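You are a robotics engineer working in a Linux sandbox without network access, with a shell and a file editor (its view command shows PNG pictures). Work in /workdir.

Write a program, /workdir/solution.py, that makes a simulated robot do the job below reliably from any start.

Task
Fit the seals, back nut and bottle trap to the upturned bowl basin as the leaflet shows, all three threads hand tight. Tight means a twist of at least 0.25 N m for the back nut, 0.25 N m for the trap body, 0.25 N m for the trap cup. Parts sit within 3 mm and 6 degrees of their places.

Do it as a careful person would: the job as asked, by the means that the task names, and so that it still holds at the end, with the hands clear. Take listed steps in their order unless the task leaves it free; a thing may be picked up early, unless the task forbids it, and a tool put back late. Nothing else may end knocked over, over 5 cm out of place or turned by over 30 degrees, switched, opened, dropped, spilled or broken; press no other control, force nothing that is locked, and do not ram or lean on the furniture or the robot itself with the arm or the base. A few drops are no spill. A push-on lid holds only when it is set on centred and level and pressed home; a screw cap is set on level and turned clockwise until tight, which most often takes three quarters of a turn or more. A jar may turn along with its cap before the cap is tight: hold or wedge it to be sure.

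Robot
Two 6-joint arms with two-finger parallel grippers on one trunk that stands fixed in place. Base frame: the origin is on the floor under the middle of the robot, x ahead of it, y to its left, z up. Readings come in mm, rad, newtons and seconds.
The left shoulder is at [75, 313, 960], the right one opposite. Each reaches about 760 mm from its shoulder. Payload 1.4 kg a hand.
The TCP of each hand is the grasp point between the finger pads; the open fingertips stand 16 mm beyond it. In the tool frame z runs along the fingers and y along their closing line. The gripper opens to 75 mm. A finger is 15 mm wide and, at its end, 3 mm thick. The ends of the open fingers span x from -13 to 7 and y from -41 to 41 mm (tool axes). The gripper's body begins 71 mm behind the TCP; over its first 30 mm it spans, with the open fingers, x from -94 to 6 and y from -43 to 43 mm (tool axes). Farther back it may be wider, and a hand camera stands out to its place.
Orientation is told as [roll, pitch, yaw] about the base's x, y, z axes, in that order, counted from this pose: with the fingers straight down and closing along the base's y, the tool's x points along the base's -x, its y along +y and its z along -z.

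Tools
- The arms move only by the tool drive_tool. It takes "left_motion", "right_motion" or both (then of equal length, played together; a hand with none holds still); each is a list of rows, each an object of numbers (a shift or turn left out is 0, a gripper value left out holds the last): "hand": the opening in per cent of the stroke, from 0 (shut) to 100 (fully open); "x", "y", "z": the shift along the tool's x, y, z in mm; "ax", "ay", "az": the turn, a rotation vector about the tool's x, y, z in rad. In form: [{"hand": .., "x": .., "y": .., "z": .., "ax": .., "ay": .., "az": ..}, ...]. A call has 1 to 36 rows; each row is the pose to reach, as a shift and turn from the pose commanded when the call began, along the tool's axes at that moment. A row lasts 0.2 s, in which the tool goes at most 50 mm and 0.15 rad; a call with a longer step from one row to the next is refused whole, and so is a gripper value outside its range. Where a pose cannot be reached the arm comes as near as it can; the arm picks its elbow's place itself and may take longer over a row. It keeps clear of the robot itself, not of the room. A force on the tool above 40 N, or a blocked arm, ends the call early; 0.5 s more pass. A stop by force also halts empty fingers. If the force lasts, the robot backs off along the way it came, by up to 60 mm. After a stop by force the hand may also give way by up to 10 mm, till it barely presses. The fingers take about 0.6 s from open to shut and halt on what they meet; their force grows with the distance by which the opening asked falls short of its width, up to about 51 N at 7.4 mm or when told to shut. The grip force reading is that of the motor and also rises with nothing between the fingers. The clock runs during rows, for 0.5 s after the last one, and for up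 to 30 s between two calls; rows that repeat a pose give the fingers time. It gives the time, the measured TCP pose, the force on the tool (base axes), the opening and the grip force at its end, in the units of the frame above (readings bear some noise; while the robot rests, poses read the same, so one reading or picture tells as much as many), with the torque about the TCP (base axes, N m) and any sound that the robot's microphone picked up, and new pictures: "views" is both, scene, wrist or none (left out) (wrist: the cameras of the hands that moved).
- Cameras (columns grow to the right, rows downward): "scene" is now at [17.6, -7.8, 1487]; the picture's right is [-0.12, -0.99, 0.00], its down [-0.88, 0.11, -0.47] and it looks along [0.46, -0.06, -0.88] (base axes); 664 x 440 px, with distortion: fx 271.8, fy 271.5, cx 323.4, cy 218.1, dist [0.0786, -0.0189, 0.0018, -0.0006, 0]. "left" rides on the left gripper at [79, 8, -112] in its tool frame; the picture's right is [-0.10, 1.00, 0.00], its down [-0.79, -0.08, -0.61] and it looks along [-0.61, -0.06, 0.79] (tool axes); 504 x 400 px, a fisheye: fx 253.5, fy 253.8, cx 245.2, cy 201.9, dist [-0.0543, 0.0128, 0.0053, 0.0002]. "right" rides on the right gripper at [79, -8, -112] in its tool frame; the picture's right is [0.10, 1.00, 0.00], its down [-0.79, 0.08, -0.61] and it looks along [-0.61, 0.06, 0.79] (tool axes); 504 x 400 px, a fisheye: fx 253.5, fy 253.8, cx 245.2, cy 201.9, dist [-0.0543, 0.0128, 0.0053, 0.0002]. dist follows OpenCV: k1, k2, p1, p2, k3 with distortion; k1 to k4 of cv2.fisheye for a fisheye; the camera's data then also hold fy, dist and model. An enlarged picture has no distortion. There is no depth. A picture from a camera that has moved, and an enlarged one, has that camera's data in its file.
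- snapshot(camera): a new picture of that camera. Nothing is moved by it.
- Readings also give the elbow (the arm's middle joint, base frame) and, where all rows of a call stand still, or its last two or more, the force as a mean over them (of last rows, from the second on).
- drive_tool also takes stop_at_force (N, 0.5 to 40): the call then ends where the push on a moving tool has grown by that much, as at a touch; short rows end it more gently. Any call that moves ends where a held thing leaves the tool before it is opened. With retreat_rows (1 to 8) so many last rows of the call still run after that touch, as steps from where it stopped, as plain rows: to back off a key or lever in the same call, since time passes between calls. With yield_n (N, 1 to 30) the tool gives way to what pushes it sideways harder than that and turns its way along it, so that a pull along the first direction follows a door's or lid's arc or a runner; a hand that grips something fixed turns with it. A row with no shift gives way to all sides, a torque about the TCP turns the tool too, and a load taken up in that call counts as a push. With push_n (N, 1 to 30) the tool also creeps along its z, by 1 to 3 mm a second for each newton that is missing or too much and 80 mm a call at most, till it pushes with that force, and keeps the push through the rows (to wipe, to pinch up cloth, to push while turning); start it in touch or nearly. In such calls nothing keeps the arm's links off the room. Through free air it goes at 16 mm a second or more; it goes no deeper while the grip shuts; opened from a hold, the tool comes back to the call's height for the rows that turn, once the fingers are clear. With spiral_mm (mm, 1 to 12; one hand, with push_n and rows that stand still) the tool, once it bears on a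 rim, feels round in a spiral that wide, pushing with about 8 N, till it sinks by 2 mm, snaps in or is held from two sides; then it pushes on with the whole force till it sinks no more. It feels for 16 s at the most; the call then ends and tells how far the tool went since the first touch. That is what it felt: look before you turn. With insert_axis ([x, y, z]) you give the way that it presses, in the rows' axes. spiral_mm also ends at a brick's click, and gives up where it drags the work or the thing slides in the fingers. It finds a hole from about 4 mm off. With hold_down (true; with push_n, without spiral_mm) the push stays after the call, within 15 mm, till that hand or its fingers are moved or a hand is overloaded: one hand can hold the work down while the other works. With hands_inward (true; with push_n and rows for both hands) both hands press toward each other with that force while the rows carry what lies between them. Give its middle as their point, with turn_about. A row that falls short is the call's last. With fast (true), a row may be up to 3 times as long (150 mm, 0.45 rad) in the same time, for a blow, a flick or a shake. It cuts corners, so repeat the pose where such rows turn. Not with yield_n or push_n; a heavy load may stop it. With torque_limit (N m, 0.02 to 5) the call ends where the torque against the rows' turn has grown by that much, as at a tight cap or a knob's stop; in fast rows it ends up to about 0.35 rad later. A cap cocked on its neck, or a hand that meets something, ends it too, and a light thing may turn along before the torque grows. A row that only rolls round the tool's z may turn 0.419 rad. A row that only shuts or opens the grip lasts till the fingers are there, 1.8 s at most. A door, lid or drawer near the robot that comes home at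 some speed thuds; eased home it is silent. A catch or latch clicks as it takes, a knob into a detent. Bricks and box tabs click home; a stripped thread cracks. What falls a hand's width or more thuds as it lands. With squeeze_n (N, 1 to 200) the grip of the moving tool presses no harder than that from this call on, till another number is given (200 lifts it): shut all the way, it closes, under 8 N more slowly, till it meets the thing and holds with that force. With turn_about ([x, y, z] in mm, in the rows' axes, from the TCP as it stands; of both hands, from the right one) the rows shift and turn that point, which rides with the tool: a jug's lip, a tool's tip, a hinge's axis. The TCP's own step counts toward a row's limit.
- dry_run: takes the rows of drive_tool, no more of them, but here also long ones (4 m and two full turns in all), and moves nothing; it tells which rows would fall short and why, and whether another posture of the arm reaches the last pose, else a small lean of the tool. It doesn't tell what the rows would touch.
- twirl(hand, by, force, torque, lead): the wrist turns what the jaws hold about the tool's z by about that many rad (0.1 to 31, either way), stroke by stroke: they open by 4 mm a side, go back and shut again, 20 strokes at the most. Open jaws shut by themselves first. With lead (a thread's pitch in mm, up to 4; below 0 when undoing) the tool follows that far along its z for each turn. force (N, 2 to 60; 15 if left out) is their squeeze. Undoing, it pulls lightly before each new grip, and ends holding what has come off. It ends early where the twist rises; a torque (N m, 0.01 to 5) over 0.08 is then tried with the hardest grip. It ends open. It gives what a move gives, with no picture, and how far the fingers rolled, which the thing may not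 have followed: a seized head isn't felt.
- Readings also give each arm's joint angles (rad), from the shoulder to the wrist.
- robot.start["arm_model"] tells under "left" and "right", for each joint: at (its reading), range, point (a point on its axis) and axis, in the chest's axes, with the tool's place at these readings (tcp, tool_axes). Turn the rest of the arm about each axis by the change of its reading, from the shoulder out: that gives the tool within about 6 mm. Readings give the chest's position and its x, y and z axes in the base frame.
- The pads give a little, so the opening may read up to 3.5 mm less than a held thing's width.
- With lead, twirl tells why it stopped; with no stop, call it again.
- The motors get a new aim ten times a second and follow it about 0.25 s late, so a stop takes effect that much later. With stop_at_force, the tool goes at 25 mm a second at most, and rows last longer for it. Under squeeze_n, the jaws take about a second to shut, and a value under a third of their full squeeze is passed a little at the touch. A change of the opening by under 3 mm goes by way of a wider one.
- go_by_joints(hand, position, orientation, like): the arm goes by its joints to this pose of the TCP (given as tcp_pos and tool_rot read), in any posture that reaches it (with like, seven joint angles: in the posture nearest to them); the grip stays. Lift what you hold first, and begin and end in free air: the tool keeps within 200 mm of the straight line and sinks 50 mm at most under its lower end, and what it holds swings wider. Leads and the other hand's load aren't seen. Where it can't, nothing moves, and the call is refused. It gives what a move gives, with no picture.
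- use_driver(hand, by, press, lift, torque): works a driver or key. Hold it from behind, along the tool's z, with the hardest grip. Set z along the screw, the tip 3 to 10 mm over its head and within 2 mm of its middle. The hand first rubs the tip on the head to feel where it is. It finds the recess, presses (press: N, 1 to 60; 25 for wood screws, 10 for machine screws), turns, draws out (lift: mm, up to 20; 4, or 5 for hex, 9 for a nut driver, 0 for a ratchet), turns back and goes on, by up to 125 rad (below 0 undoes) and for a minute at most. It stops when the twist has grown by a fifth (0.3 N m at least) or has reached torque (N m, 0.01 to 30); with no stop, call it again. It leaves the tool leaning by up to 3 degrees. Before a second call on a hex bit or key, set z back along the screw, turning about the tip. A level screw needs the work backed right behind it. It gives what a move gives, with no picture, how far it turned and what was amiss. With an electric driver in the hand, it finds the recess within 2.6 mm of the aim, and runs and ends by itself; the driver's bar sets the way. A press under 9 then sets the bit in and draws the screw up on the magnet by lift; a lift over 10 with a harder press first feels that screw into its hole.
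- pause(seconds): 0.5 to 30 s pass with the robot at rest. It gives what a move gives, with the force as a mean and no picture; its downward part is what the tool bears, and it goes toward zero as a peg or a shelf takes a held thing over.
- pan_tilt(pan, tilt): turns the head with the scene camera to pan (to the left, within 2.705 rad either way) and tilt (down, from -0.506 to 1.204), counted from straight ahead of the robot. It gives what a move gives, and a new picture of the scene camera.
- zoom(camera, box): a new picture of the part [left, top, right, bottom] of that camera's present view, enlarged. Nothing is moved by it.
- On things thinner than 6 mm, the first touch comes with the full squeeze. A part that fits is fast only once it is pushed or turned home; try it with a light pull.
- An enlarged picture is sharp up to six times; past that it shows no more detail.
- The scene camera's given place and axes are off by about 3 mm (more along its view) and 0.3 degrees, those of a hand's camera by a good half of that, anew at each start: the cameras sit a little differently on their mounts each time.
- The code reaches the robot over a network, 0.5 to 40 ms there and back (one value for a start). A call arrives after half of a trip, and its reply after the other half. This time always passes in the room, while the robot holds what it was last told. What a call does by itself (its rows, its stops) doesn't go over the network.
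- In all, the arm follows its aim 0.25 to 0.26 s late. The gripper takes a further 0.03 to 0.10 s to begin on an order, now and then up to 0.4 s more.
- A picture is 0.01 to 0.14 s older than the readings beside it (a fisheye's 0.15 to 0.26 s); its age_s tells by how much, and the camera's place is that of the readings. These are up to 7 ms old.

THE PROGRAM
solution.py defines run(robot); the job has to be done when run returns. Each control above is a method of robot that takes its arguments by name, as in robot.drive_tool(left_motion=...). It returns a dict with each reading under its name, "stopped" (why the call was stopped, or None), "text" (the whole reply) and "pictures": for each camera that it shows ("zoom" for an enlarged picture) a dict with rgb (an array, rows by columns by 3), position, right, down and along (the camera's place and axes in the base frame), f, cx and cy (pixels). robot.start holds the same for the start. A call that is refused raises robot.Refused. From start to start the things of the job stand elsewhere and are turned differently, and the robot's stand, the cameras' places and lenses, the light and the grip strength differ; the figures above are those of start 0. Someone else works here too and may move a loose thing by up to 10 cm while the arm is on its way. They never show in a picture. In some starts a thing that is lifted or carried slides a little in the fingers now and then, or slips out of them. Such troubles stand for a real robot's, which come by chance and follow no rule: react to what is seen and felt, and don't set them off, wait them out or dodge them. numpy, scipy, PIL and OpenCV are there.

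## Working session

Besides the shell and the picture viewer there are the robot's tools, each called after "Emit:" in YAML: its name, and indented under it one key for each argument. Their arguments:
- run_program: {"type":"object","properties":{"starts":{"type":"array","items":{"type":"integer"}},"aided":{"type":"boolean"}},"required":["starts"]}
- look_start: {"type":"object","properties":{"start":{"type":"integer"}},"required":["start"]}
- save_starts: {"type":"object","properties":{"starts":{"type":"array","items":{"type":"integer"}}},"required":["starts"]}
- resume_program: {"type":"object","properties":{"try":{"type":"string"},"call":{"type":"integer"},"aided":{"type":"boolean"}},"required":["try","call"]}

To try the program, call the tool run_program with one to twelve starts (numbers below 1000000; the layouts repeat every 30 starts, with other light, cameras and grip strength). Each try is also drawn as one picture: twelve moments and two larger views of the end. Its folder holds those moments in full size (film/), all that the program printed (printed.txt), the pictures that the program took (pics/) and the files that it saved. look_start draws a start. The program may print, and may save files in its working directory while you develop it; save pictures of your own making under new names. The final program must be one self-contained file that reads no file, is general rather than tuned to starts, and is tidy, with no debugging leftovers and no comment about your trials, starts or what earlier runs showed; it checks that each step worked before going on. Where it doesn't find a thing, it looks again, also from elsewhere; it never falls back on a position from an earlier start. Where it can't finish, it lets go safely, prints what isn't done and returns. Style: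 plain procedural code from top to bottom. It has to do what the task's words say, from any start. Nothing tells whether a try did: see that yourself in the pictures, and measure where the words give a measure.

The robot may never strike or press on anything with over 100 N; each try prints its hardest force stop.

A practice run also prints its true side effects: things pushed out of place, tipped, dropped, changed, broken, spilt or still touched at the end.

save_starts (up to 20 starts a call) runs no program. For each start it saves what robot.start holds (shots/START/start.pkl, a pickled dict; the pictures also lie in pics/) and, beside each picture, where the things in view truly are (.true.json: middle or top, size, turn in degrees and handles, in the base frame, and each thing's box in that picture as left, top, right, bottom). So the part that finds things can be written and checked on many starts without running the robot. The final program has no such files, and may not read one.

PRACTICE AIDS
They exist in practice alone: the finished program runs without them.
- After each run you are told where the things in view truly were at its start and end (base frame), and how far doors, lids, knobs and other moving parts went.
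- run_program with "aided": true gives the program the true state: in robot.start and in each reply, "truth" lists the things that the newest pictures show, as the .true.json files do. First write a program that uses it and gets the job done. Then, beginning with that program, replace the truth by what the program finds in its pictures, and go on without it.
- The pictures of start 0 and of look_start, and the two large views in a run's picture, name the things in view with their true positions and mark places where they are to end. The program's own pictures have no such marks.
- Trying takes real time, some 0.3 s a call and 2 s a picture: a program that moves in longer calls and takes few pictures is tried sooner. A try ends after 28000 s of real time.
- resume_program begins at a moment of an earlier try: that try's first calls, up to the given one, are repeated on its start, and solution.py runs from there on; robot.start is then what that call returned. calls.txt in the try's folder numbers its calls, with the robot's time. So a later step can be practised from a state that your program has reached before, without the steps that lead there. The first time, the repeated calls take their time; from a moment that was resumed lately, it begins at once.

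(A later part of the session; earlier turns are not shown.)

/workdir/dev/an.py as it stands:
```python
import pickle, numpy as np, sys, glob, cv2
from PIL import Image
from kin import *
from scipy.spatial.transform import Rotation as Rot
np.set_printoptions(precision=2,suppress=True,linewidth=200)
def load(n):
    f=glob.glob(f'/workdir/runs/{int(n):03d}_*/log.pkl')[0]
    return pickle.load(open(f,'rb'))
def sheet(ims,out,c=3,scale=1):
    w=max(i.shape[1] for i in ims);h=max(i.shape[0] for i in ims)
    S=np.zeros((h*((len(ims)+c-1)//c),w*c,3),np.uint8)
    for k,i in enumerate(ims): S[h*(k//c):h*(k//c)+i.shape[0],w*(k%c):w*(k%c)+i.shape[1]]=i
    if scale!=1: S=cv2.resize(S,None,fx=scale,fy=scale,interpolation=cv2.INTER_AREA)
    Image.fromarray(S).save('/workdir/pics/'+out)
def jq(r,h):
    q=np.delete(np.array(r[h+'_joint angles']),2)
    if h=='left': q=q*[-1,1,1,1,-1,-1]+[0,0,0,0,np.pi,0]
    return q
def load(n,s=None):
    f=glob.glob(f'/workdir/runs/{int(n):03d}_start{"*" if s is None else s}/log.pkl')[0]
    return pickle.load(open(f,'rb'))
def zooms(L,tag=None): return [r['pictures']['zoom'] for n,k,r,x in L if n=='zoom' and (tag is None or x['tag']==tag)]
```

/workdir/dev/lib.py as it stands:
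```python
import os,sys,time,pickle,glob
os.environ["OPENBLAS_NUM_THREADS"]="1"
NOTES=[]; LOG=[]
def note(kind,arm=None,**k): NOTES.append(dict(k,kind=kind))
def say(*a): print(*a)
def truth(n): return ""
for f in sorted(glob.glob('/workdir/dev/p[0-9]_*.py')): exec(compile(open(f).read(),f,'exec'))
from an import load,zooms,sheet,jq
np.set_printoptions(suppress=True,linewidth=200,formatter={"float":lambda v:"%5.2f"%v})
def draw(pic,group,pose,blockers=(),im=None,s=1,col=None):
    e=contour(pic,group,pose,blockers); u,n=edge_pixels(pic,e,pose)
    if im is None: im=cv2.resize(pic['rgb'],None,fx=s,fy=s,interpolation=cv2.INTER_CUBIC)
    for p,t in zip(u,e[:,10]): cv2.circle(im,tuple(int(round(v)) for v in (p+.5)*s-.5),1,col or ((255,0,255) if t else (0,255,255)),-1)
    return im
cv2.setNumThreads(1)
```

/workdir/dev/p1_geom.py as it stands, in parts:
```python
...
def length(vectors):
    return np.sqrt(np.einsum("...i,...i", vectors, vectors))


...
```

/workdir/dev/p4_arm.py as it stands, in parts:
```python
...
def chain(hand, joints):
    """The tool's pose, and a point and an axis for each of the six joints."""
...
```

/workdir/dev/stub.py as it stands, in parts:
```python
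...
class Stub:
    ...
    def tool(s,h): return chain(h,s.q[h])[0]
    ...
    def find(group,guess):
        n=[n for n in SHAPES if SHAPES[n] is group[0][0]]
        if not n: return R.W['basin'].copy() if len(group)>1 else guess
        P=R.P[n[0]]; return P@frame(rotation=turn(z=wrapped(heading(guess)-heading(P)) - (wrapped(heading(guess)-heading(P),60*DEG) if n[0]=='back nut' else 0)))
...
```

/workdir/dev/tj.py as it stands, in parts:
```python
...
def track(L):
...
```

Emit:
resume_program:
  try: "019_start193"
  call: 60
  aided: true

```text
start 193: the program ran to its end; ended at 113 s after 4 calls; force stops 0; side effects: none; picture: runs/022_start193/film.png
truly, at the start (base frame, mm): thick seal middle [502.0, 477.0, 729.0], turned -97.0 degrees; slip washer middle [617.0, 346.0, 742.0], turned -123.0 degrees; stepped washer middle [576.0, 283.0, 745.0], turned -123.0 degrees; dip tube middle [483.0, -125.0, 756.0], turned -80.0 degrees; cup seal middle [535.0, 220.0, 742.0], turned -123.0 degrees; back nut middle [749.0, 221.0, 731.0], turned -75.0 degrees; trap body middle [548.0, -247.0, 758.0], turned 109.0 degrees; trap cup middle [699.0, -193.0, 751.0], turned 17.0 degrees; washer board middle [576.0, 283.0, 732.0], turned -123.0 degrees
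truly, at the end (base frame, mm): thick seal middle [635.0, 0.0, 804.0], turned -147.0 degrees; dip tube middle [483.0, -125.0, 756.0], turned -80.0 degrees; cup seal middle [535.0, 220.0, 742.0], turned -123.0 degrees; back nut middle [749.0, 221.0, 731.0], turned -75.0 degrees; trap body middle [548.0, -247.0, 758.0], turned 109.0 degrees; trap cup middle [699.0, -193.0, 751.0], turned 17.0 degrees; bowl basin middle [635.0, 0.0, 782.0], turned -90.0 degrees; washer board middle [576.0, 283.0, 732.0], turned -123.0 degrees; leaflet middle [899.0, -134.0, 858.0], turned -88.0 degrees
before [('thick seal', [635.0, 0.0, 821.0], 91.0, 1), ('cup seal', [535.0, 220.0, 742.0], 15.0, 0)]
after [('thick seal', [635.0, 0.0, 804.0], 74.0, 0), ('cup seal', [535.0, 220.0, 742.0], 15.0, 0)]
```

Emit:
resume_program:
  try: "019_start181"
  call: 75
  aided: true

```text
start 181: the program ran to its end; ended at 140 s after 4 calls; force stops 1, the hardest at 40 N; side effects: wt basin is still touched; picture: runs/023_start181/film.png
truly, at the start (base frame, mm): thick seal middle [693.0, 251.0, 729.0], turned 141.0 degrees; slip washer middle [438.0, 249.0, 742.0], turned -80.0 degrees; stepped washer middle [451.0, 175.0, 745.0], turned -80.0 degrees; dip tube middle [648.0, -455.0, 756.0], turned -11.0 degrees; cup seal middle [464.0, 102.0, 742.0], turned -80.0 degrees; back nut middle [355.0, -138.0, 731.0], turned -86.0 degrees; trap body middle [461.0, -448.0, 758.0], turned 115.0 degrees; trap cup middle [578.0, -390.0, 751.0], turned -117.0 degrees; washer board middle [451.0, 175.0, 732.0], turned -80.0 degrees; bowl basin middle [535.0, -150.0, 782.0], turned -90.0 degrees
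truly, at the end (base frame, mm): thick seal middle [535.0, -150.0, 804.0], turned 102.0 degrees; dip tube middle [648.0, -455.0, 756.0], turned -11.0 degrees; cup seal middle [464.0, 102.0, 742.0], turned -80.0 degrees; back nut middle [355.0, -138.0, 731.0], turned -86.0 degrees; trap body middle [461.0, -448.0, 758.0], turned 115.0 degrees; trap cup middle [578.0, -390.0, 751.0], turned -117.0 degrees; bowl basin middle [535.0, -150.0, 782.0], turned -90.0 degrees; leaflet middle [849.0, -140.0, 858.0], turned -97.0 degrees; washer board middle [451.0, 175.0, 732.0], turned -80.0 degrees
before [('thick seal', [535.0, -150.0, 815.0], 83.0, 4), ('slip washer', [438.0, 249.0, 742.0], 15.0, 0), ('cup seal', [464.0, 102.0, 742.0], 15.0, 0)]
after [('thick seal', [535.0, -150.0, 804.0], 74.0, 0), ('slip washer', [438.0, 249.0, 742.0], 15.0, 0), ('cup seal', [464.0, 102.0, 742.0], 15.0, 0)]
```

Emit:
resume_program:
  try: "019_start199"
  call: 100
  aided: true

```text
start 199: the program ran to its end; ended at 193 s after 4 calls; force stops 0; side effects: none; picture: runs/024_start199/film.png
truly, at the start (base frame, mm): thick seal middle [665.0, 129.0, 729.0], turned -163.0 degrees; slip washer middle [508.0, 212.0, 742.0], turned -96.0 degrees; stepped washer middle [501.0, 137.0, 745.0], turned -96.0 degrees; dip tube middle [654.0, -325.0, 756.0], turned -148.0 degrees; cup seal middle [494.0, 63.0, 742.0], turned -96.0 degrees; back nut middle [355.0, -16.0, 731.0], turned 150.0 degrees; trap body middle [546.0, -368.0, 758.0], turned -51.0 degrees; trap cup middle [594.0, -539.0, 751.0], turned -151.0 degrees
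truly, at the end (base frame, mm): thick seal middle [535.0, -151.0, 804.0], turned -141.0 degrees; slip washer middle [535.0, -150.0, 810.0], turned -101.0 degrees; dip tube middle [654.0, -325.0, 756.0], turned -148.0 degrees; cup seal middle [494.0, 63.0, 742.0], turned -96.0 degrees; back nut middle [355.0, -16.0, 731.0], turned 150.0 degrees; trap body middle [546.0, -368.0, 758.0], turned -51.0 degrees; trap cup middle [594.0, -539.0, 751.0], turned -151.0 degrees; bowl basin middle [535.0, -150.0, 782.0], turned -90.0 degrees; washer board middle [501.0, 137.0, 732.0], turned -96.0 degrees; leaflet middle [866.0, -68.0, 858.0], turned -90.0 degrees
before [('thick seal', [535.0, -151.0, 804.0], 74.0, 0), ('slip washer', [536.0, -151.0, 839.0], 112.0, 1), ('cup seal', [494.0, 63.0, 742.0], 15.0, 0)]
after [('thick seal', [535.0, -151.0, 804.0], 74.0, 0), ('slip washer', [535.0, -150.0, 810.0], 83.0, 0), ('cup seal', [494.0, 63.0, 742.0], 15.0, 0)]
```

Emit:
resume_program:
  try: "019_start199"
  call: 44
  aided: true

```text
start 199: the program ran to its end; ended at 93 s after 4 calls; force stops 0; side effects: none; picture: runs/025_start199/film.png
truly, at the start (base frame, mm): thick seal middle [665.0, 129.0, 729.0], turned -163.0 degrees; slip washer middle [508.0, 212.0, 742.0], turned -96.0 degrees; stepped washer middle [501.0, 137.0, 745.0], turned -96.0 degrees; dip tube middle [654.0, -325.0, 756.0], turned -148.0 degrees; cup seal middle [494.0, 63.0, 742.0], turned -96.0 degrees; back nut middle [355.0, -16.0, 731.0], turned 150.0 degrees; trap body middle [546.0, -368.0, 758.0], turned -51.0 degrees; trap cup middle [594.0, -539.0, 751.0], turned -151.0 degrees
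truly, at the end (base frame, mm): thick seal middle [536.0, -151.0, 836.0], turned -144.0 degrees; dip tube middle [654.0, -325.0, 756.0], turned -148.0 degrees; cup seal middle [494.0, 63.0, 742.0], turned -96.0 degrees; back nut middle [355.0, -16.0, 731.0], turned 150.0 degrees; trap body middle [546.0, -368.0, 758.0], turned -51.0 degrees; trap cup middle [594.0, -539.0, 751.0], turned -151.0 degrees; bowl basin middle [535.0, -150.0, 782.0], turned -90.0 degrees; washer board middle [501.0, 137.0, 732.0], turned -96.0 degrees; leaflet middle [866.0, -68.0, 858.0], turned -90.0 degrees
before [('thick seal', [536.0, -151.0, 842.0], 112.0, 1), ('slip washer', [508.0, 212.0, 742.0], 15.0, 0), ('cup seal', [494.0, 63.0, 742.0], 15.0, 0)]
after [('thick seal', [536.0, -151.0, 836.0], 96.0, 17), ('slip washer', [508.0, 212.0, 742.0], 15.0, 0), ('cup seal', [494.0, 63.0, 742.0], 15.0, 0)]
```

Emit:
resume_program:
  try: "019_start206"
  call: 474
  aided: true

```text
start 206: the program ran to its end; ended at 940 s after 4 calls; force stops 1, the hardest at 40 N; side effects: wt body is still touched; picture: runs/026_start206/film.png
truly, at the start (base frame, mm): thick seal middle [582.0, 129.0, 729.0], turned -167.0 degrees; slip washer middle [392.0, 269.0, 742.0], turned -69.0 degrees; stepped washer middle [419.0, 199.0, 745.0], turned -69.0 degrees; dip tube middle [490.0, -278.0, 756.0], turned 9.0 degrees; cup seal middle [446.0, 129.0, 742.0], turned -69.0 degrees; back nut middle [358.0, -158.0, 731.0], turned -65.0 degrees; trap body middle [500.0, -438.0, 758.0], turned 48.0 degrees; trap cup middle [565.0, -306.0, 751.0], turned -71.0 degrees; bowl basin middle [535.0, -100.0, 782.0], turned -90.0 degrees; washer board middle [419.0, 199.0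, 732.0], turned -69.0 degrees
truly, at the end (base frame, mm): thick seal middle [538.0, -101.0, 804.0], turned -168.0 degrees; slip washer middle [539.0, -101.0, 810.0], turned -88.0 degrees; stepped washer middle [419.0, 199.0, 745.0], turned -69.0 degrees; dip tube middle [490.0, -278.0, 756.0], turned 9.0 degrees; cup seal middle [446.0, 129.0, 742.0], turned -69.0 degrees; back nut middle [461.0, 17.0, 750.0], turned 18.0 degrees; trap body middle [492.0, -453.0, 767.0], turned 37.0 degrees; trap cup middle [565.0, -306.0, 751.0], turned -71.0 degrees; bowl basin middle [538.0, -101.0, 782.0], turned -92.0 degrees; leaflet middle [837.0, -158.0, 858.0], turned -93.0 degrees
before [('thick seal', [538.0, -101.0, 804.0], 74.0, 0), ('slip washer', [539.0, -101.0, 810.0], 83.0, 0), ('cup seal', [446.0, 129.0, 742.0], 15.0, 0)]
after [('thick seal', [538.0, -101.0, 804.0], 74.0, 0), ('slip washer', [539.0, -101.0, 810.0], 83.0, 0), ('cup seal', [446.0, 129.0, 742.0], 15.0, 0)]
```

```bash
cd /workdir/runs && python3 - <<'E'
import glob,pickle,re,collections
c=collections.Counter(); ex={}
for f in sorted(glob.glob('01[89]_*/log.pkl')):
    L=pickle.load(open(f,'rb'))
    for i,(n,k,r,_) in enumerate(L):
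        if n in('drive_tool','go_by_joints'):
            t=r['text']
            head=t.split('\nt:')[0] if '\nt:' in t else t[:t.find('t:')]
            key=re.sub(r'-?\d+(\.\d+)?','N',head)[:260]
            c[n,key]+=1; ex.setdefault((n,key),(f[:12],i,head[:400],r['stopped']))
for k,v in c.most_common(30): print(v,k[0],ex[k])
print(L[5][2]['text'])
E
```

```text
7615 drive_tool ('018_start0/l', 2, '', None)
33 go_by_joints ('018_start0/l', 1, '', None)
t: 10.6
left_tcp_pos: [228.4, 505.8, 1003.4]
left_tool_rot: [0.014, -0.002, 0.525]
left_force: [-1.6, -1.1, -1.7]
left_ft_torque: [0.05, 0.03, 0.02]
left_gripper_width: 75.2
left_finger_force: 0.1
left_joint angles: [-0.827, 0.133, 0.0, 1.592, 1.412, 1.583, -0.302]
left_elbow: [96.5, 339.1, 1221.6]
right_tcp_pos: [227.6, -501.7, 1006.0]
right_tool_rot: [-0.01, 0.011, -0.53]
right_force: [-0.7, -0.3, -2.1]
right_ft_torque: [-0.04, -0.02, -0.01]
right_gripper_width: 75.0
right_finger_force: 0.0
right_joint angles: [-0.822, 0.133, 0.0, 1.583, 1.435, 1.585, -0.29]
right_elbow: [98.3, -338.2, 1222.0]
chest position: [0.1, 0.1, 960.0]
chest axes: [[1.0, 0.0, 0.0], [0.0, 1.0, 0.0], [0.0, 0.0, 1.0]]
head pan, tilt: [-0.099, 1.0]
```

```bash
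cd /workdir/runs && python3 - <<'E'
import glob,pickle,re,collections
c=collections.Counter(); ex={}
std=re.compile(r'^(t|left_\w+|right_\w+|left_joint angles|right_joint angles|chest position|chest axes|head pan, tilt):')
for f in sorted(glob.glob('01[6-9]_*/log.pkl')):
    L=pickle.load(open(f,'rb'))
    for i,(n,k,r,_) in enumerate(L):
        if n in('drive_tool','go_by_joints'):
            head=' | '.join(l for l in r['text'].split('\n') if not std.match(l))
            key=re.sub(r'-?\d+(\.\d+)?','N',head)[:200]
            c[n,key]+=1; ex.setdefault((n,key),(f[:12],i,head[:400],r['stopped']))
for k,v in c.most_common(30): print(v,k[0],ex[k])
L=pickle.load(open('019_start206/log.pkl','rb'))
for i in range(473,481):
    n,k,r,_=L[i]
    print(i,n,r['t'],r['right_tcp_pos'],r['right_force'],[ {a:round(b,3) for a,b in row.items()} for row in k.get('right_motion',[])[-1:]], len(k.get('right_motion',[])))
E
```

```text
3685 drive_tool ('016_start0/l', 4, "right joints allow a turn about the tool's z of: [2.443, -1.745]", None)
2713 drive_tool ('016_start18/', 13, "left_mean force: [-0.08, -0.47, -0.62] | right_mean force: [-3.48, -1.05, -0.48] | right joints allow a turn about the tool's z of: [2.618, -1.396]", None)
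1539 drive_tool ('016_start0/l', 2, "left joints allow a turn about the tool's z of: [1.745, -2.443]", None)
611 drive_tool ('016_start0/l', 13, "left_mean force: [2.16, -1.27, 0.94] | right_mean force: [-1.36, 2.15, -1.51] | left joints allow a turn about the tool's z of: [2.618, -1.396]", None)
61 go_by_joints ('016_start0/l', 1, '', None)
3 drive_tool ('019_start209', 76, "right hand out of reach, approached as far as the arm can: row 25 (row 25: the arm would meet the robot's body; short by 16.0 mm and 0.0 rad) | right joints allow a turn about the tool's z of: [2.618, 0.0]", None)
2 drive_tool ('016_start18/', 820, "left_mean force: [0.04, 0.09, 0.16] | right_mean force: [-0.47, 0.39, -1.2] | right joints allow a turn about the tool's z of: [2.443, -1.571] | stopped in row 3 (right hand): the held thing left the tool; the commanded pose is now the measured one", 'stopped in row 3 (right hand): the held thing left the tool; the commanded pose is now the measured one')
2 drive_tool ('019_start209', 90, "right hand out of reach, approached as far as the arm can: row 2 (row 2: the arm can't take that pose from this posture; short by 28.0 mm and 0.0 rad) | right joints allow a turn about the tool's z of: [0.0, 0.0]", None)
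1 drive_tool ('018_start122', 151, "right joints allow a turn about the tool's z of: [1.92, -2.094] | stopped in row 12 (right hand): the held thing left the tool; the commanded pose is now the measured one", 'stopped in row 12 (right hand): the held thing left the tool; the commanded pose is now the measured one')
473 drive_tool 1000.2 [534.1, -105.1, 904.3] [3.4, 1.1, 9.7] [{'x': 5.908, 'y': -0.803, 'z': 9.668, 'ax': -0.0, 'ay': -0.0, 'az': -0.0}] 7
474 drive_tool 1001.8 [533.7, -105.1, 904.1] [0.2, 0.0, 5.5] [{'x': 3.296, 'y': 2.977, 'z': -1.634, 'ax': -0.018, 'ay': 0.021, 'az': 0.0}] 5
475 drive_tool 1003.4 [533.4, -105.3, 903.8] [0.9, 0.6, 6.2] [{'x': 1.317, 'y': -0.092, 'z': -4.794, 'ax': 0.001, 'ay': -0.0, 'az': -0.001}] 5
476 drive_tool 1004.9 [533.2, -105.7, 903.3] [-0.6, -0.4, 6.7] [{'x': 10.745, 'y': -2.748, 'z': 10.583, 'ax': 0.011, 'ay': 0.038, 'az': 0.001}] 5Traceback (most recent call last):
  File "<stdin>", line 15, in <module>
KeyError: 't'
```

```bash
cd /workdir/runs && cat ../dev/tj.py; python3 - <<'E'
import glob,pickle,re,collections
L=pickle.load(open('019_start206/log.pkl','rb'))
for i in range(472,483):
    n,k,r,_=L[i]
    if n!='drive_tool': print(i,n); continue
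    print(i,n,r['t'],r['right_tcp_pos'],r['right_tool_rot'],r['right_force'],r['right_joint angles'])
    for row in k['right_motion']: print('      ',{a:round(b,3) for a,b in row.items()})
E
```

```text
# tj.py run start c0 c1 : joint aims and reads
from lib import *
from vn import notes
def track(L):
    aim={}; out=[]
    for i,(n,k,r,x) in enumerate(L):
        rec=None
        if n=='go_by_joints':
            h=k['hand']; aim[h]=frame(k['position'],Rotation.from_euler('xyz',k['orientation']).as_matrix()@FINGERS_DOWN)
        if n=='drive_tool':
            h='left' if 'left_motion' in k else 'right'
            A=[aim[h]@frame([w['x'],w['y'],w['z']],turn(w['ax'],w['ay'],w['az'])) for w in k[h+'_motion']]; aim[h]=A[-1]
            rec=dict(h=h,aims=np.array([joints_for(h,a)[0] for a in A]),read=jq(r,h),before=jq([l for l in L[max(0,i-30):i] if h+'_joint angles' in l[2]][-1][2],h),room=joints_for(h,A[-1])[1],F=r[h+'_force'],t=r['t'],text=r['text'])
        out.append(rec)
    return out
if __name__=='__main__':
    L=load(sys.argv[1],sys.argv[2]); N=notes(sys.argv[1],sys.argv[2]); T=track(L)
    for c in range(int(sys.argv[3]),int(sys.argv[4])+1):
        t=T[c]
        if t is None: print(c,L[c][0]); continue
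        st=[n for n in N if n['kind']=='stack' and n['call']<=c][-1]; he=[n for n in N if n['kind']=='held' and n['call']<=c][-1]
        arm={'hand':t['h'],'read':t['read'],'slack':-PLAY*np.clip((t['aims'][-1]-t['read'])/PLAY_LEAD,-1,1),'terms':st['terms']}
        P=inverse(st['seen'])@tool_now(arm)@inverse(he['tool'])@he['seen']
        print(c,len(t['aims']),'push',np.degrees(t['aims'][max(-2,-len(t['aims']))]-t['before']),'moved',np.degrees(t['read']-t['before']),'part',P[:3,3],round(t['room']))
472 drive_tool 998.3 [534.6, -105.1, 904.9] [0.077, -0.482, 0.267] [-2.7, -1.5, 2.1] [0.374, 0.691, 0.0, 1.222, 0.742, 1.543, 0.093]
       {'x': 5.383, 'y': -0.535, 'z': 7.669, 'ax': 0.001, 'ay': 0.019, 'az': 0.0}
       {'x': 6.518, 'y': -0.681, 'z': 9.244, 'ax': 0.001, 'ay': 0.023, 'az': 0.0}
       {'x': 7.675, 'y': -0.83, 'z': 10.834, 'ax': 0.002, 'ay': 0.027, 'az': 0.001}
       {'x': 8.838, 'y': -0.98, 'z': 12.42, 'ax': 0.002, 'ay': 0.031, 'az': 0.001}
       {'x': 10.007, 'y': -1.13, 'z': 14.002, 'ax': 0.002, 'ay': 0.035, 'az': 0.001}
       {'x': 10.007, 'y': -1.13, 'z': 14.002, 'ax': 0.002, 'ay': 0.035, 'az': 0.001}
       {'x': 10.007, 'y': -1.13, 'z': 14.002, 'ax': 0.002, 'ay': 0.035, 'az': 0.001}
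473 drive_tool 1000.2 [534.1, -105.1, 904.3] [0.077, -0.483, 0.269] [3.4, 1.1, 9.7] [0.374, 0.688, 0.0, 1.23, 0.733, 1.545, 0.093]
       {'x': -3.736, 'y': 0.513, 'z': -6.357, 'ax': -0.002, 'ay': -0.018, 'az': -0.0}
       {'x': -3.065, 'y': 0.41, 'z': -4.711, 'ax': -0.002, 'ay': -0.02, 'az': -0.0}
       {'x': 3.65, 'y': -0.486, 'z': 5.53, 'ax': -0.0, 'ay': -0.0, 'az': -0.0}
       {'x': 4.403, 'y': -0.596, 'z': 7.075, 'ax': -0.0, 'ay': -0.001, 'az': -0.0}
       {'x': 5.908, 'y': -0.803, 'z': 9.668, 'ax': -0.0, 'ay': -0.0, 'az': -0.0}
       {'x': 5.908, 'y': -0.803, 'z': 9.668, 'ax': -0.0, 'ay': -0.0, 'az': -0.0}
       {'x': 5.908, 'y': -0.803, 'z': 9.668, 'ax': -0.0, 'ay': -0.0, 'az': -0.0}
474 drive_tool 1001.8 [533.7, -105.1, 904.1] [0.078, -0.482, 0.267] [0.2, 0.0, 5.5] [0.372, 0.689, 0.0, 1.23, 0.737, 1.541, 0.093]
       {'x': -4.348, 'y': 0.606, 'z': -7.803, 'ax': -0.0, 'ay': -0.003, 'az': -0.0}
       {'x': 2.038, 'y': -0.262, 'z': -3.243, 'ax': 0.002, 'ay': 0.017, 'az': 0.0}
       {'x': 3.296, 'y': 2.977, 'z': -1.634, 'ax': -0.018, 'ay': 0.021, 'az': 0.0}
       {'x': 3.296, 'y': 2.977, 'z': -1.634, 'ax': -0.018, 'ay': 0.021, 'az': 0.0}
       {'x': 3.296, 'y': 2.977, 'z': -1.634, 'ax': -0.018, 'ay': 0.021, 'az': 0.0}
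475 drive_tool 1003.4 [533.4, -105.3, 903.8] [0.08, -0.483, 0.267] [0.9, 0.6, 6.2] [0.372, 0.686, 0.0, 1.236, 0.731, 1.539, 0.093]
       {'x': -11.168, 'y': 0.381, 'z': -13.952, 'ax': 0.004, 'ay': -0.037, 'az': -0.001}
       {'x': 0.354, 'y': -1.346, 'z': -6.367, 'ax': 0.009, 'ay': -0.0, 'az': -0.0}
       {'x': 1.317, 'y': -0.092, 'z': -4.794, 'ax': 0.001, 'ay': -0.0, 'az': -0.001}
       {'x': 1.317, 'y': -0.092, 'z': -4.794, 'ax': 0.001, 'ay': -0.0, 'az': -0.001}
       {'x': 1.317, 'y': -0.092, 'z': -4.794, 'ax': 0.001, 'ay': -0.0, 'az': -0.001}
476 drive_tool 1004.9 [533.2, -105.7, 903.3] [0.08, -0.482, 0.269] [-0.6, -0.4, 6.7] [0.372, 0.688, 0.0, 1.236, 0.733, 1.539, 0.093]
       {'x': -12.445, 'y': 0.767, 'z': -9.141, 'ax': 0.001, 'ay': -0.04, 'az': -0.002}
       {'x': 4.024, 'y': -1.673, 'z': 0.593, 'ax': 0.009, 'ay': 0.016, 'az': -0.0}
       {'x': 10.745, 'y': -2.748, 'z': 10.583, 'ax': 0.011, 'ay': 0.038, 'az': 0.001}
       {'x': 10.745, 'y': -2.748, 'z': 10.583, 'ax': 0.011, 'ay': 0.038, 'az': 0.001}
       {'x': 10.745, 'y': -2.748, 'z': 10.583, 'ax': 0.011, 'ay': 0.038, 'az': 0.001}
477 zoom
478 drive_tool 1009.0 [540.7, -102.2, 936.3] [0.075, -0.55, 0.267] [2.1, 0.9, -0.3] [0.377, 0.644, 0.0, 1.196, 0.747, 1.552, 0.093]
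       {'x': -17.25, 'y': 1.249, 'z': -20.073, 'ax': 0.001, 'ay': -0.055, 'az': -0.002}
       {'x': -33.436, 'y': 2.43, 'z': -41.202, 'ax': 0.003, 'ay': -0.11, 'az': -0.003}
       {'x': -34.495, 'y': 1.412, 'z': -43.612, 'ax': 0.01, 'ay': -0.112, 'az': -0.003}
       {'x': -34.985, 'y': 7.475, 'z': -45.815, 'ax': 0.008, 'ay': -0.114, 'az': -0.014}
       {'x': -34.985, 'y': 7.475, 'z': -45.815, 'ax': 0.008, 'ay': -0.114, 'az': -0.014}
       {'x': -34.985, 'y': 7.475, 'z': -45.815, 'ax': 0.008, 'ay': -0.114, 'az': -0.014}
       {'x': -30.592, 'y': 6.182, 'z': -36.427, 'ax': 0.005, 'ay': -0.097, 'az': -0.011}
479 zoom
480 drive_tool 1011.4 [539.9, -100.7, 935.8] [0.086, -0.548, 0.269] [-1.9, -1.4, -1.6] [0.377, 0.646, 0.0, 1.196, 0.749, 1.543, 0.093]
       {'x': 15.325, 'y': 3.116, 'z': 10.001, 'ax': -0.024, 'ay': 0.053, 'az': 0.001}
       {'x': 15.325, 'y': 3.116, 'z': 10.001, 'ax': -0.024, 'ay': 0.053, 'az': 0.001}
       {'x': 15.325, 'y': 3.116, 'z': 10.001, 'ax': -0.024, 'ay': 0.053, 'az': 0.001}
       {'x': 6.056, 'y': 2.406, 'z': 2.313, 'ax': -0.02, 'ay': 0.021, 'az': 0.002}
481 drive_tool 1012.7 [539.3, -100.5, 935.9] [0.087, -0.544, 0.269] [-3.0, -1.8, -1.5] [0.377, 0.646, 0.0, 1.194, 0.75, 1.541, 0.093]
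       {'x': 11.425, 'y': -0.53, 'z': 9.403, 'ax': -0.002, 'ay': 0.04, 'az': 0.002}
       {'x': 11.425, 'y': -0.53, 'z': 9.403, 'ax': -0.002, 'ay': 0.04, 'az': 0.002}
       {'x': 11.425, 'y': -0.53, 'z': 9.403, 'ax': -0.002, 'ay': 0.04, 'az': 0.002}
       {'x': 0.063, 'y': 0.003, 'z': 0.218, 'ax': -0.0, 'ay': 0.001, 'az': 0.0}
482 drive_tool 1014.0 [537.4, -100.8, 934.1] [0.087, -0.536, 0.27] [-3.6, -1.3, -2.4] [0.377, 0.646, 0.0, 1.199, 0.756, 1.539, 0.093]
       {'x': 13.684, 'y': -0.364, 'z': 10.359, 'ax': -0.004, 'ay': 0.048, 'az': 0.002}
       {'x': 13.684, 'y': -0.364, 'z': 10.359, 'ax': -0.004, 'ay': 0.048, 'az': 0.002}
       {'x': 13.684, 'y': -0.364, 'z': 10.359, 'ax': -0.004, 'ay': 0.048, 'az': 0.002}
       {'x': -0.049, 'y': 0.013, 'z': -0.118, 'ax': 0.0, 'ay': 0.001, 'az': 0.0}
```

```bash
cd /workdir/dev && cat lib.py | head -40; cat > w5.py <<'E'
from tj import *
import glob
for d in sorted(glob.glob('/workdir/runs/019_*')):
    s=d.split('start')[1]
    L=load('019',s); T=track(L)
    offs=[None if t is None else length(gap(chain(t['h'],t['aims'][-1])[0],chain(t['h'],t['read'])[0])[:3]) for t in T]
    out=[]
    for i,o in enumerate(offs):
        if o and o>30 and not L[i][2]['stopped']:
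            nxt=[round(x) for x in offs[i+1:i+6] if x is not None]
            out.append((i,round(o),nxt))
    print(s,len(out),out[:9])
E
python3 w5.py 2>&1 | cut -c1-420
```

```text
import os,sys,time,pickle,glob
os.environ["OPENBLAS_NUM_THREADS"]="1"
NOTES=[]; LOG=[]
def note(kind,arm=None,**k): NOTES.append(dict(k,kind=kind))
def say(*a): print(*a)
def truth(n): return ""
for f in sorted(glob.glob('/workdir/dev/p[0-9]_*.py')): exec(compile(open(f).read(),f,'exec'))
from an import load,zooms,sheet,jq
np.set_printoptions(suppress=True,linewidth=200,formatter={"float":lambda v:"%5.2f"%v})
def draw(pic,group,pose,blockers=(),im=None,s=1,col=None):
    e=contour(pic,group,pose,blockers); u,n=edge_pixels(pic,e,pose)
    if im is None: im=cv2.resize(pic['rgb'],None,fx=s,fy=s,interpolation=cv2.INTER_CUBIC)
    for p,t in zip(u,e[:,10]): cv2.circle(im,tuple(int(round(v)) for v in (p+.5)*s-.5),1,col or ((255,0,255) if t else (0,255,255)),-1)
    return im
cv2.setNumThreads(1)
181 17 [(61, 31, [38, 11, 26, 30]), (62, 38, [11, 26, 30, 41]), (66, 30, [41, 35, 61, 30, 26]), (67, 41, [35, 61, 30, 26, 37]), (68, 35, [61, 30, 26, 37, 39]), (69, 61, [30, 26, 37, 39, 63]), (70, 30, [26, 37, 39, 63, 74]), (72, 37, [39, 63, 74, 12]), (73, 39, [63, 74, 12, 26])]
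185 2 [(112, 31, [6, 11, 14, 3]), (155, 32, [4, 5, 6])]
188 0 []
190 0 []
193 17 [(55, 38, [37, 27, 17, 38, 49]), (56, 37, [27, 17, 38, 49]), (59, 38, [49, 11, 23, 21]), (60, 49, [11, 23, 21, 29]), (66, 49, [27, 18, 29, 45, 62]), (70, 45, [62, 67, 5, 25]), (71, 62, [67, 5, 25, 28]), (72, 67, [5, 25, 28, 40]), (77, 40, [49, 60, 71, 20])]
194 0 []
199 17 [(46, 31, [41, 14, 26, 22]), (47, 41, [14, 26, 22, 30]), (53, 52, [60, 20, 19, 16, 24]), (54, 60, [20, 19, 16, 24, 26]), (60, 42, [47, 58, 67, 14]), (61, 47, [58, 67, 14, 22]), (62, 58, [67, 14, 22, 31]), (63, 67, [14, 22, 31, 43]), (67, 31, [43, 40, 59, 71])]
201 3 [(87, 35, [33, 18, 9, 17, 30]), (88, 33, [18, 9, 17, 30]), (92, 30, [8, 7, 6])]
204 4 [(88, 31, [39, 11, 14]), (89, 39, [11, 14, 12]), (484, 31, [27, 11, 17, 7]), (492, 35, [7, 8, 2])]
206 23 [(95, 37, [8, 14, 13]), (476, 34, [21, 26, 27]), (536, 31, [30, 28, 27]), (537, 30, [28, 27, 26]), (596, 30, [32, 33, 22]), (597, 32, [33, 22, 25]), (598, 33, [22, 25, 25]), (657, 31, [29, 38, 21]), (659, 38, [21, 19, 17])]
207 4 [(44, 30, [42, 17, 16, 17]), (45, 42, [17, 16, 17, 16]), (93, 33, [39, 14, 16, 16, 20]), (94, 39, [14, 16, 16, 20])]
209 16 [(76, 92, [89, 126, 90]), (78, 89, [126, 90, 96, 109]), (80, 126, [90, 96, 109, 117, 115]), (81, 90, [96, 109, 117, 115, 113]), (82, 96, [109, 117, 115, 113, 120]), (83, 109, [117, 115, 113, 120, 120]), (84, 117, [115, 113, 120, 120, 120]), (85, 115, [113, 120, 120, 120, 57]), (86, 113, [120, 120, 120, 57, 59])]
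```

```bash
cd /workdir/dev && cat > w6.py <<'E'
from tj import *
import glob
def est(t,r):
    h=t['h']; tool,points,axes=chain(h,t['read'])
    F=np.array(r[h+'_force']); M=np.array(r[h+'_ft_torque'])
    tau=(np.cross(axes,(tool[:3,3]-points)/1000)@F)+axes@M
    return -tau/STIFFNESS
L=load('019','206'); T=track(L)
for c in range(466,484):
    t=T[c]
    if t: print(c,'tracked',np.degrees(t['aims'][-1]-t['read']),'from force',np.degrees(est(t,L[c][2])))
for d in sorted(glob.glob('/workdir/runs/01[89]_*')):
    s=d.split('start')[1]
    L=load(d.split('/')[-1][:3],s); T=track(L)
    D=np.array([np.r_[c,np.degrees(t['aims'][-1]-t['read']-est(t,L[c][2]))] for c,t in enumerate(T) if t and not L[c][2]['stopped']])
    bad=[int(r[0]) for r in D if abs(r[1:5]).max()>2.0]
    print(s,np.median(D[:,1:],0),D[:,1:].std(0),len(bad),bad[:20])
E
python3 w6.py 2>&1 | cut -c1-260
```

```text
466 tracked [-0.06  0.51 -0.01 -0.37 -0.10  0.37] from force [-0.20  0.72  1.06  5.23  0.35 -0.27]
467 tracked [ 0.06  0.32  0.05 -0.37 -0.22  0.37] from force [-0.13  0.43  0.30  0.47  0.16 -0.05]
468 tracked [-0.06  0.32 -0.01 -0.37 -0.26  0.37] from force [-0.24  0.23  0.23  0.78  0.45  0.03]
470 tracked [-0.06  0.32 -0.01 -0.50  0.39  0.37] from force [-0.17  0.01  0.02 -0.04  0.70  0.03]
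472 tracked [-0.06  1.51  0.05 -0.49  0.33  0.37] from force [ 0.12  0.60 -0.10 -3.38 -0.46  0.31]
473 tracked [-0.06  1.86  1.88 -2.46  0.22  0.37] from force [ 0.09  3.38  2.74  7.40 -0.12  0.05]
474 tracked [ 0.06  2.04  1.18 -1.12 -0.68  0.35] from force [ 0.03  1.92  1.28  2.33 -0.07  0.04]
475 tracked [ 0.06  1.22  1.67 -0.63 -0.52  0.32] from force [-0.05  2.21  1.62  3.89  0.05 -0.22]
476 tracked [ 0.06  2.60  1.87 -0.23 -0.10  0.28] from force [ 0.06  2.30  1.40  1.65 -0.04 -0.02]
478 tracked [ 0.34  1.57  1.07  0.11  0.24  0.28] from force [-0.03 -0.09  0.29  2.67  0.27 -0.08]
480 tracked [ 0.25  1.66  1.53  0.41 -0.56  0.28] from force [ 0.22 -0.56 -0.72 -3.33 -0.85  0.26]
481 tracked [ 0.25  1.72  1.59  0.39 -0.45  0.28] from force [ 0.18 -0.54 -0.89 -4.79 -0.54  0.32]
482 tracked [ 0.25  1.75  1.22  0.13 -0.34  0.28] from force [-0.03 -0.87 -1.18 -5.77 -0.08 -0.13]
483 tracked [ 0.25  1.67  1.03 -0.12 -0.24  0.28] from force [ 0.11 -0.79 -1.03 -5.19 -0.50  0.03]
0 [-0.01  0.29 -0.11  1.24  0.17 -0.01] [ 0.33  0.91  0.69  5.57  1.46  0.57] 433 [2, 4, 11, 14, 16, 20, 28, 32, 34, 35, 36, 37, 40, 41, 42, 43, 44, 45, 49, 51]
122 [ 0.00  0.32  0.11  1.58  0.11 -0.02] [ 0.31  0.80  0.50  4.72  1.14  0.62] 344 [2, 4, 14, 15, 18, 20, 24, 26, 27, 28, 31, 32, 33, 34, 35, 37, 38, 39, 42, 44]
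133 [-0.02  0.25 -0.16  0.94  0.06 -0.07] [ 0.30  0.87  0.58  4.54  1.60  0.38] 819 [2, 13, 16, 18, 28, 30, 32, 33, 34, 36, 37, 38, 39, 44, 46, 48, 49, 50, 52, 54]
143 [-0.01  0.29  0.20  1.60  0.11  0.01] [ 0.28  0.86  0.62  5.37  1.24  0.58] 404 [2, 4, 16, 18, 20, 27, 29, 31, 32, 33, 34, 35, 37, 38, 39, 40, 42, 44, 45, 46]
181 [-0.05  0.41  0.17  1.63  0.05 -0.04] [ 0.31  0.99  0.60  6.15  1.18  0.66] 356 [2, 4, 14, 18, 20, 32, 37, 38, 39, 40, 41, 45, 46, 47, 48, 51, 56, 59, 60, 61]
185 [-0.01  0.56  0.21  3.22  0.21 -0.08] [ 0.33  1.15  0.94  7.18  1.30  0.79] 404 [2, 16, 18, 20, 24, 42, 44, 45, 46, 48, 49, 50, 51, 52, 53, 57, 59, 60, 61, 62]
188 [-0.28  0.16 -0.24 -0.05  0.70 -0.34] [ 0.17  1.11  0.68  7.17  0.79  0.33] 8 [4, 13, 14, 17, 19, 21, 23, 24]
190 [ 0.16  0.47 -0.02  1.42  0.14  0.07] [ 0.17  1.09  0.47  5.15  0.63  0.31] 18 [2, 13, 17, 19, 30, 31, 34, 36, 46, 47, 51, 52, 61, 66, 67, 77, 78, 83]
193 [-0.04 -0.10 -0.07 -0.07  0.08  0.00] [ 0.28  0.79  0.50  4.31  0.69  0.27] 80 [2, 4, 13, 16, 18, 26, 30, 32, 33, 35, 37, 38, 40, 46, 47, 49, 52, 53, 54, 55]
194 [-0.05  0.45  0.34  3.22  0.21 -0.04] [ 0.34  1.02  0.65  6.16  1.40  0.66] 446 [2, 4, 13, 14, 17, 19, 21, 32, 33, 34, 35, 36, 37, 38, 39, 41, 46, 60, 61, 63]
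199 [-0.03  0.48  0.27  2.38  0.11 -0.07] [ 0.35  0.99  0.62  6.09  1.23  0.73] 350 [2, 4, 12, 13, 16, 18, 20, 24, 25, 29, 32, 35, 36, 37, 39, 40, 41, 43, 44, 45]
201 [-0.00  0.43 -0.05  1.72  0.24 -0.06] [ 0.33  1.03  0.66  6.23  1.37  0.63] 317 [2, 4, 16, 18, 22, 29, 31, 32, 33, 34, 38, 39, 40, 41, 42, 47, 48, 49, 50, 52]
204 [-0.01  0.39  0.22  2.28  0.22 -0.04] [ 0.30  1.02  0.54  5.89  1.33  0.65] 374 [4, 13, 16, 18, 20, 22, 24, 26, 27, 29, 33, 34, 35, 37, 38, 40, 41, 42, 44, 46]
206 [ 0.10  1.17  0.66  1.78 -0.07  0.14] [ 0.29  1.14  0.95  5.33  1.10  0.54] 488 [2, 4, 12, 15, 17, 21, 28, 31, 32, 35, 37, 38, 40, 41, 42, 43, 46, 47, 59, 60]
207 [-0.04  0.40  0.14  1.97  0.10  0.03] [ 0.40  1.07  0.73  6.60  1.55  0.71] 383 [2, 4, 15, 17, 26, 27, 29, 31, 32, 33, 36, 37, 38, 39, 41, 42, 43, 45, 47, 48]
209 [ 0.10  0.38  0.30 -1.84 -0.04  0.09] [21.56 11.75 15.11  8.26  4.25  2.18] 43 [2, 12, 15, 17, 23, 24, 25, 30, 31, 32, 33, 36, 37, 38, 40, 41, 42, 43, 45, 46]
```

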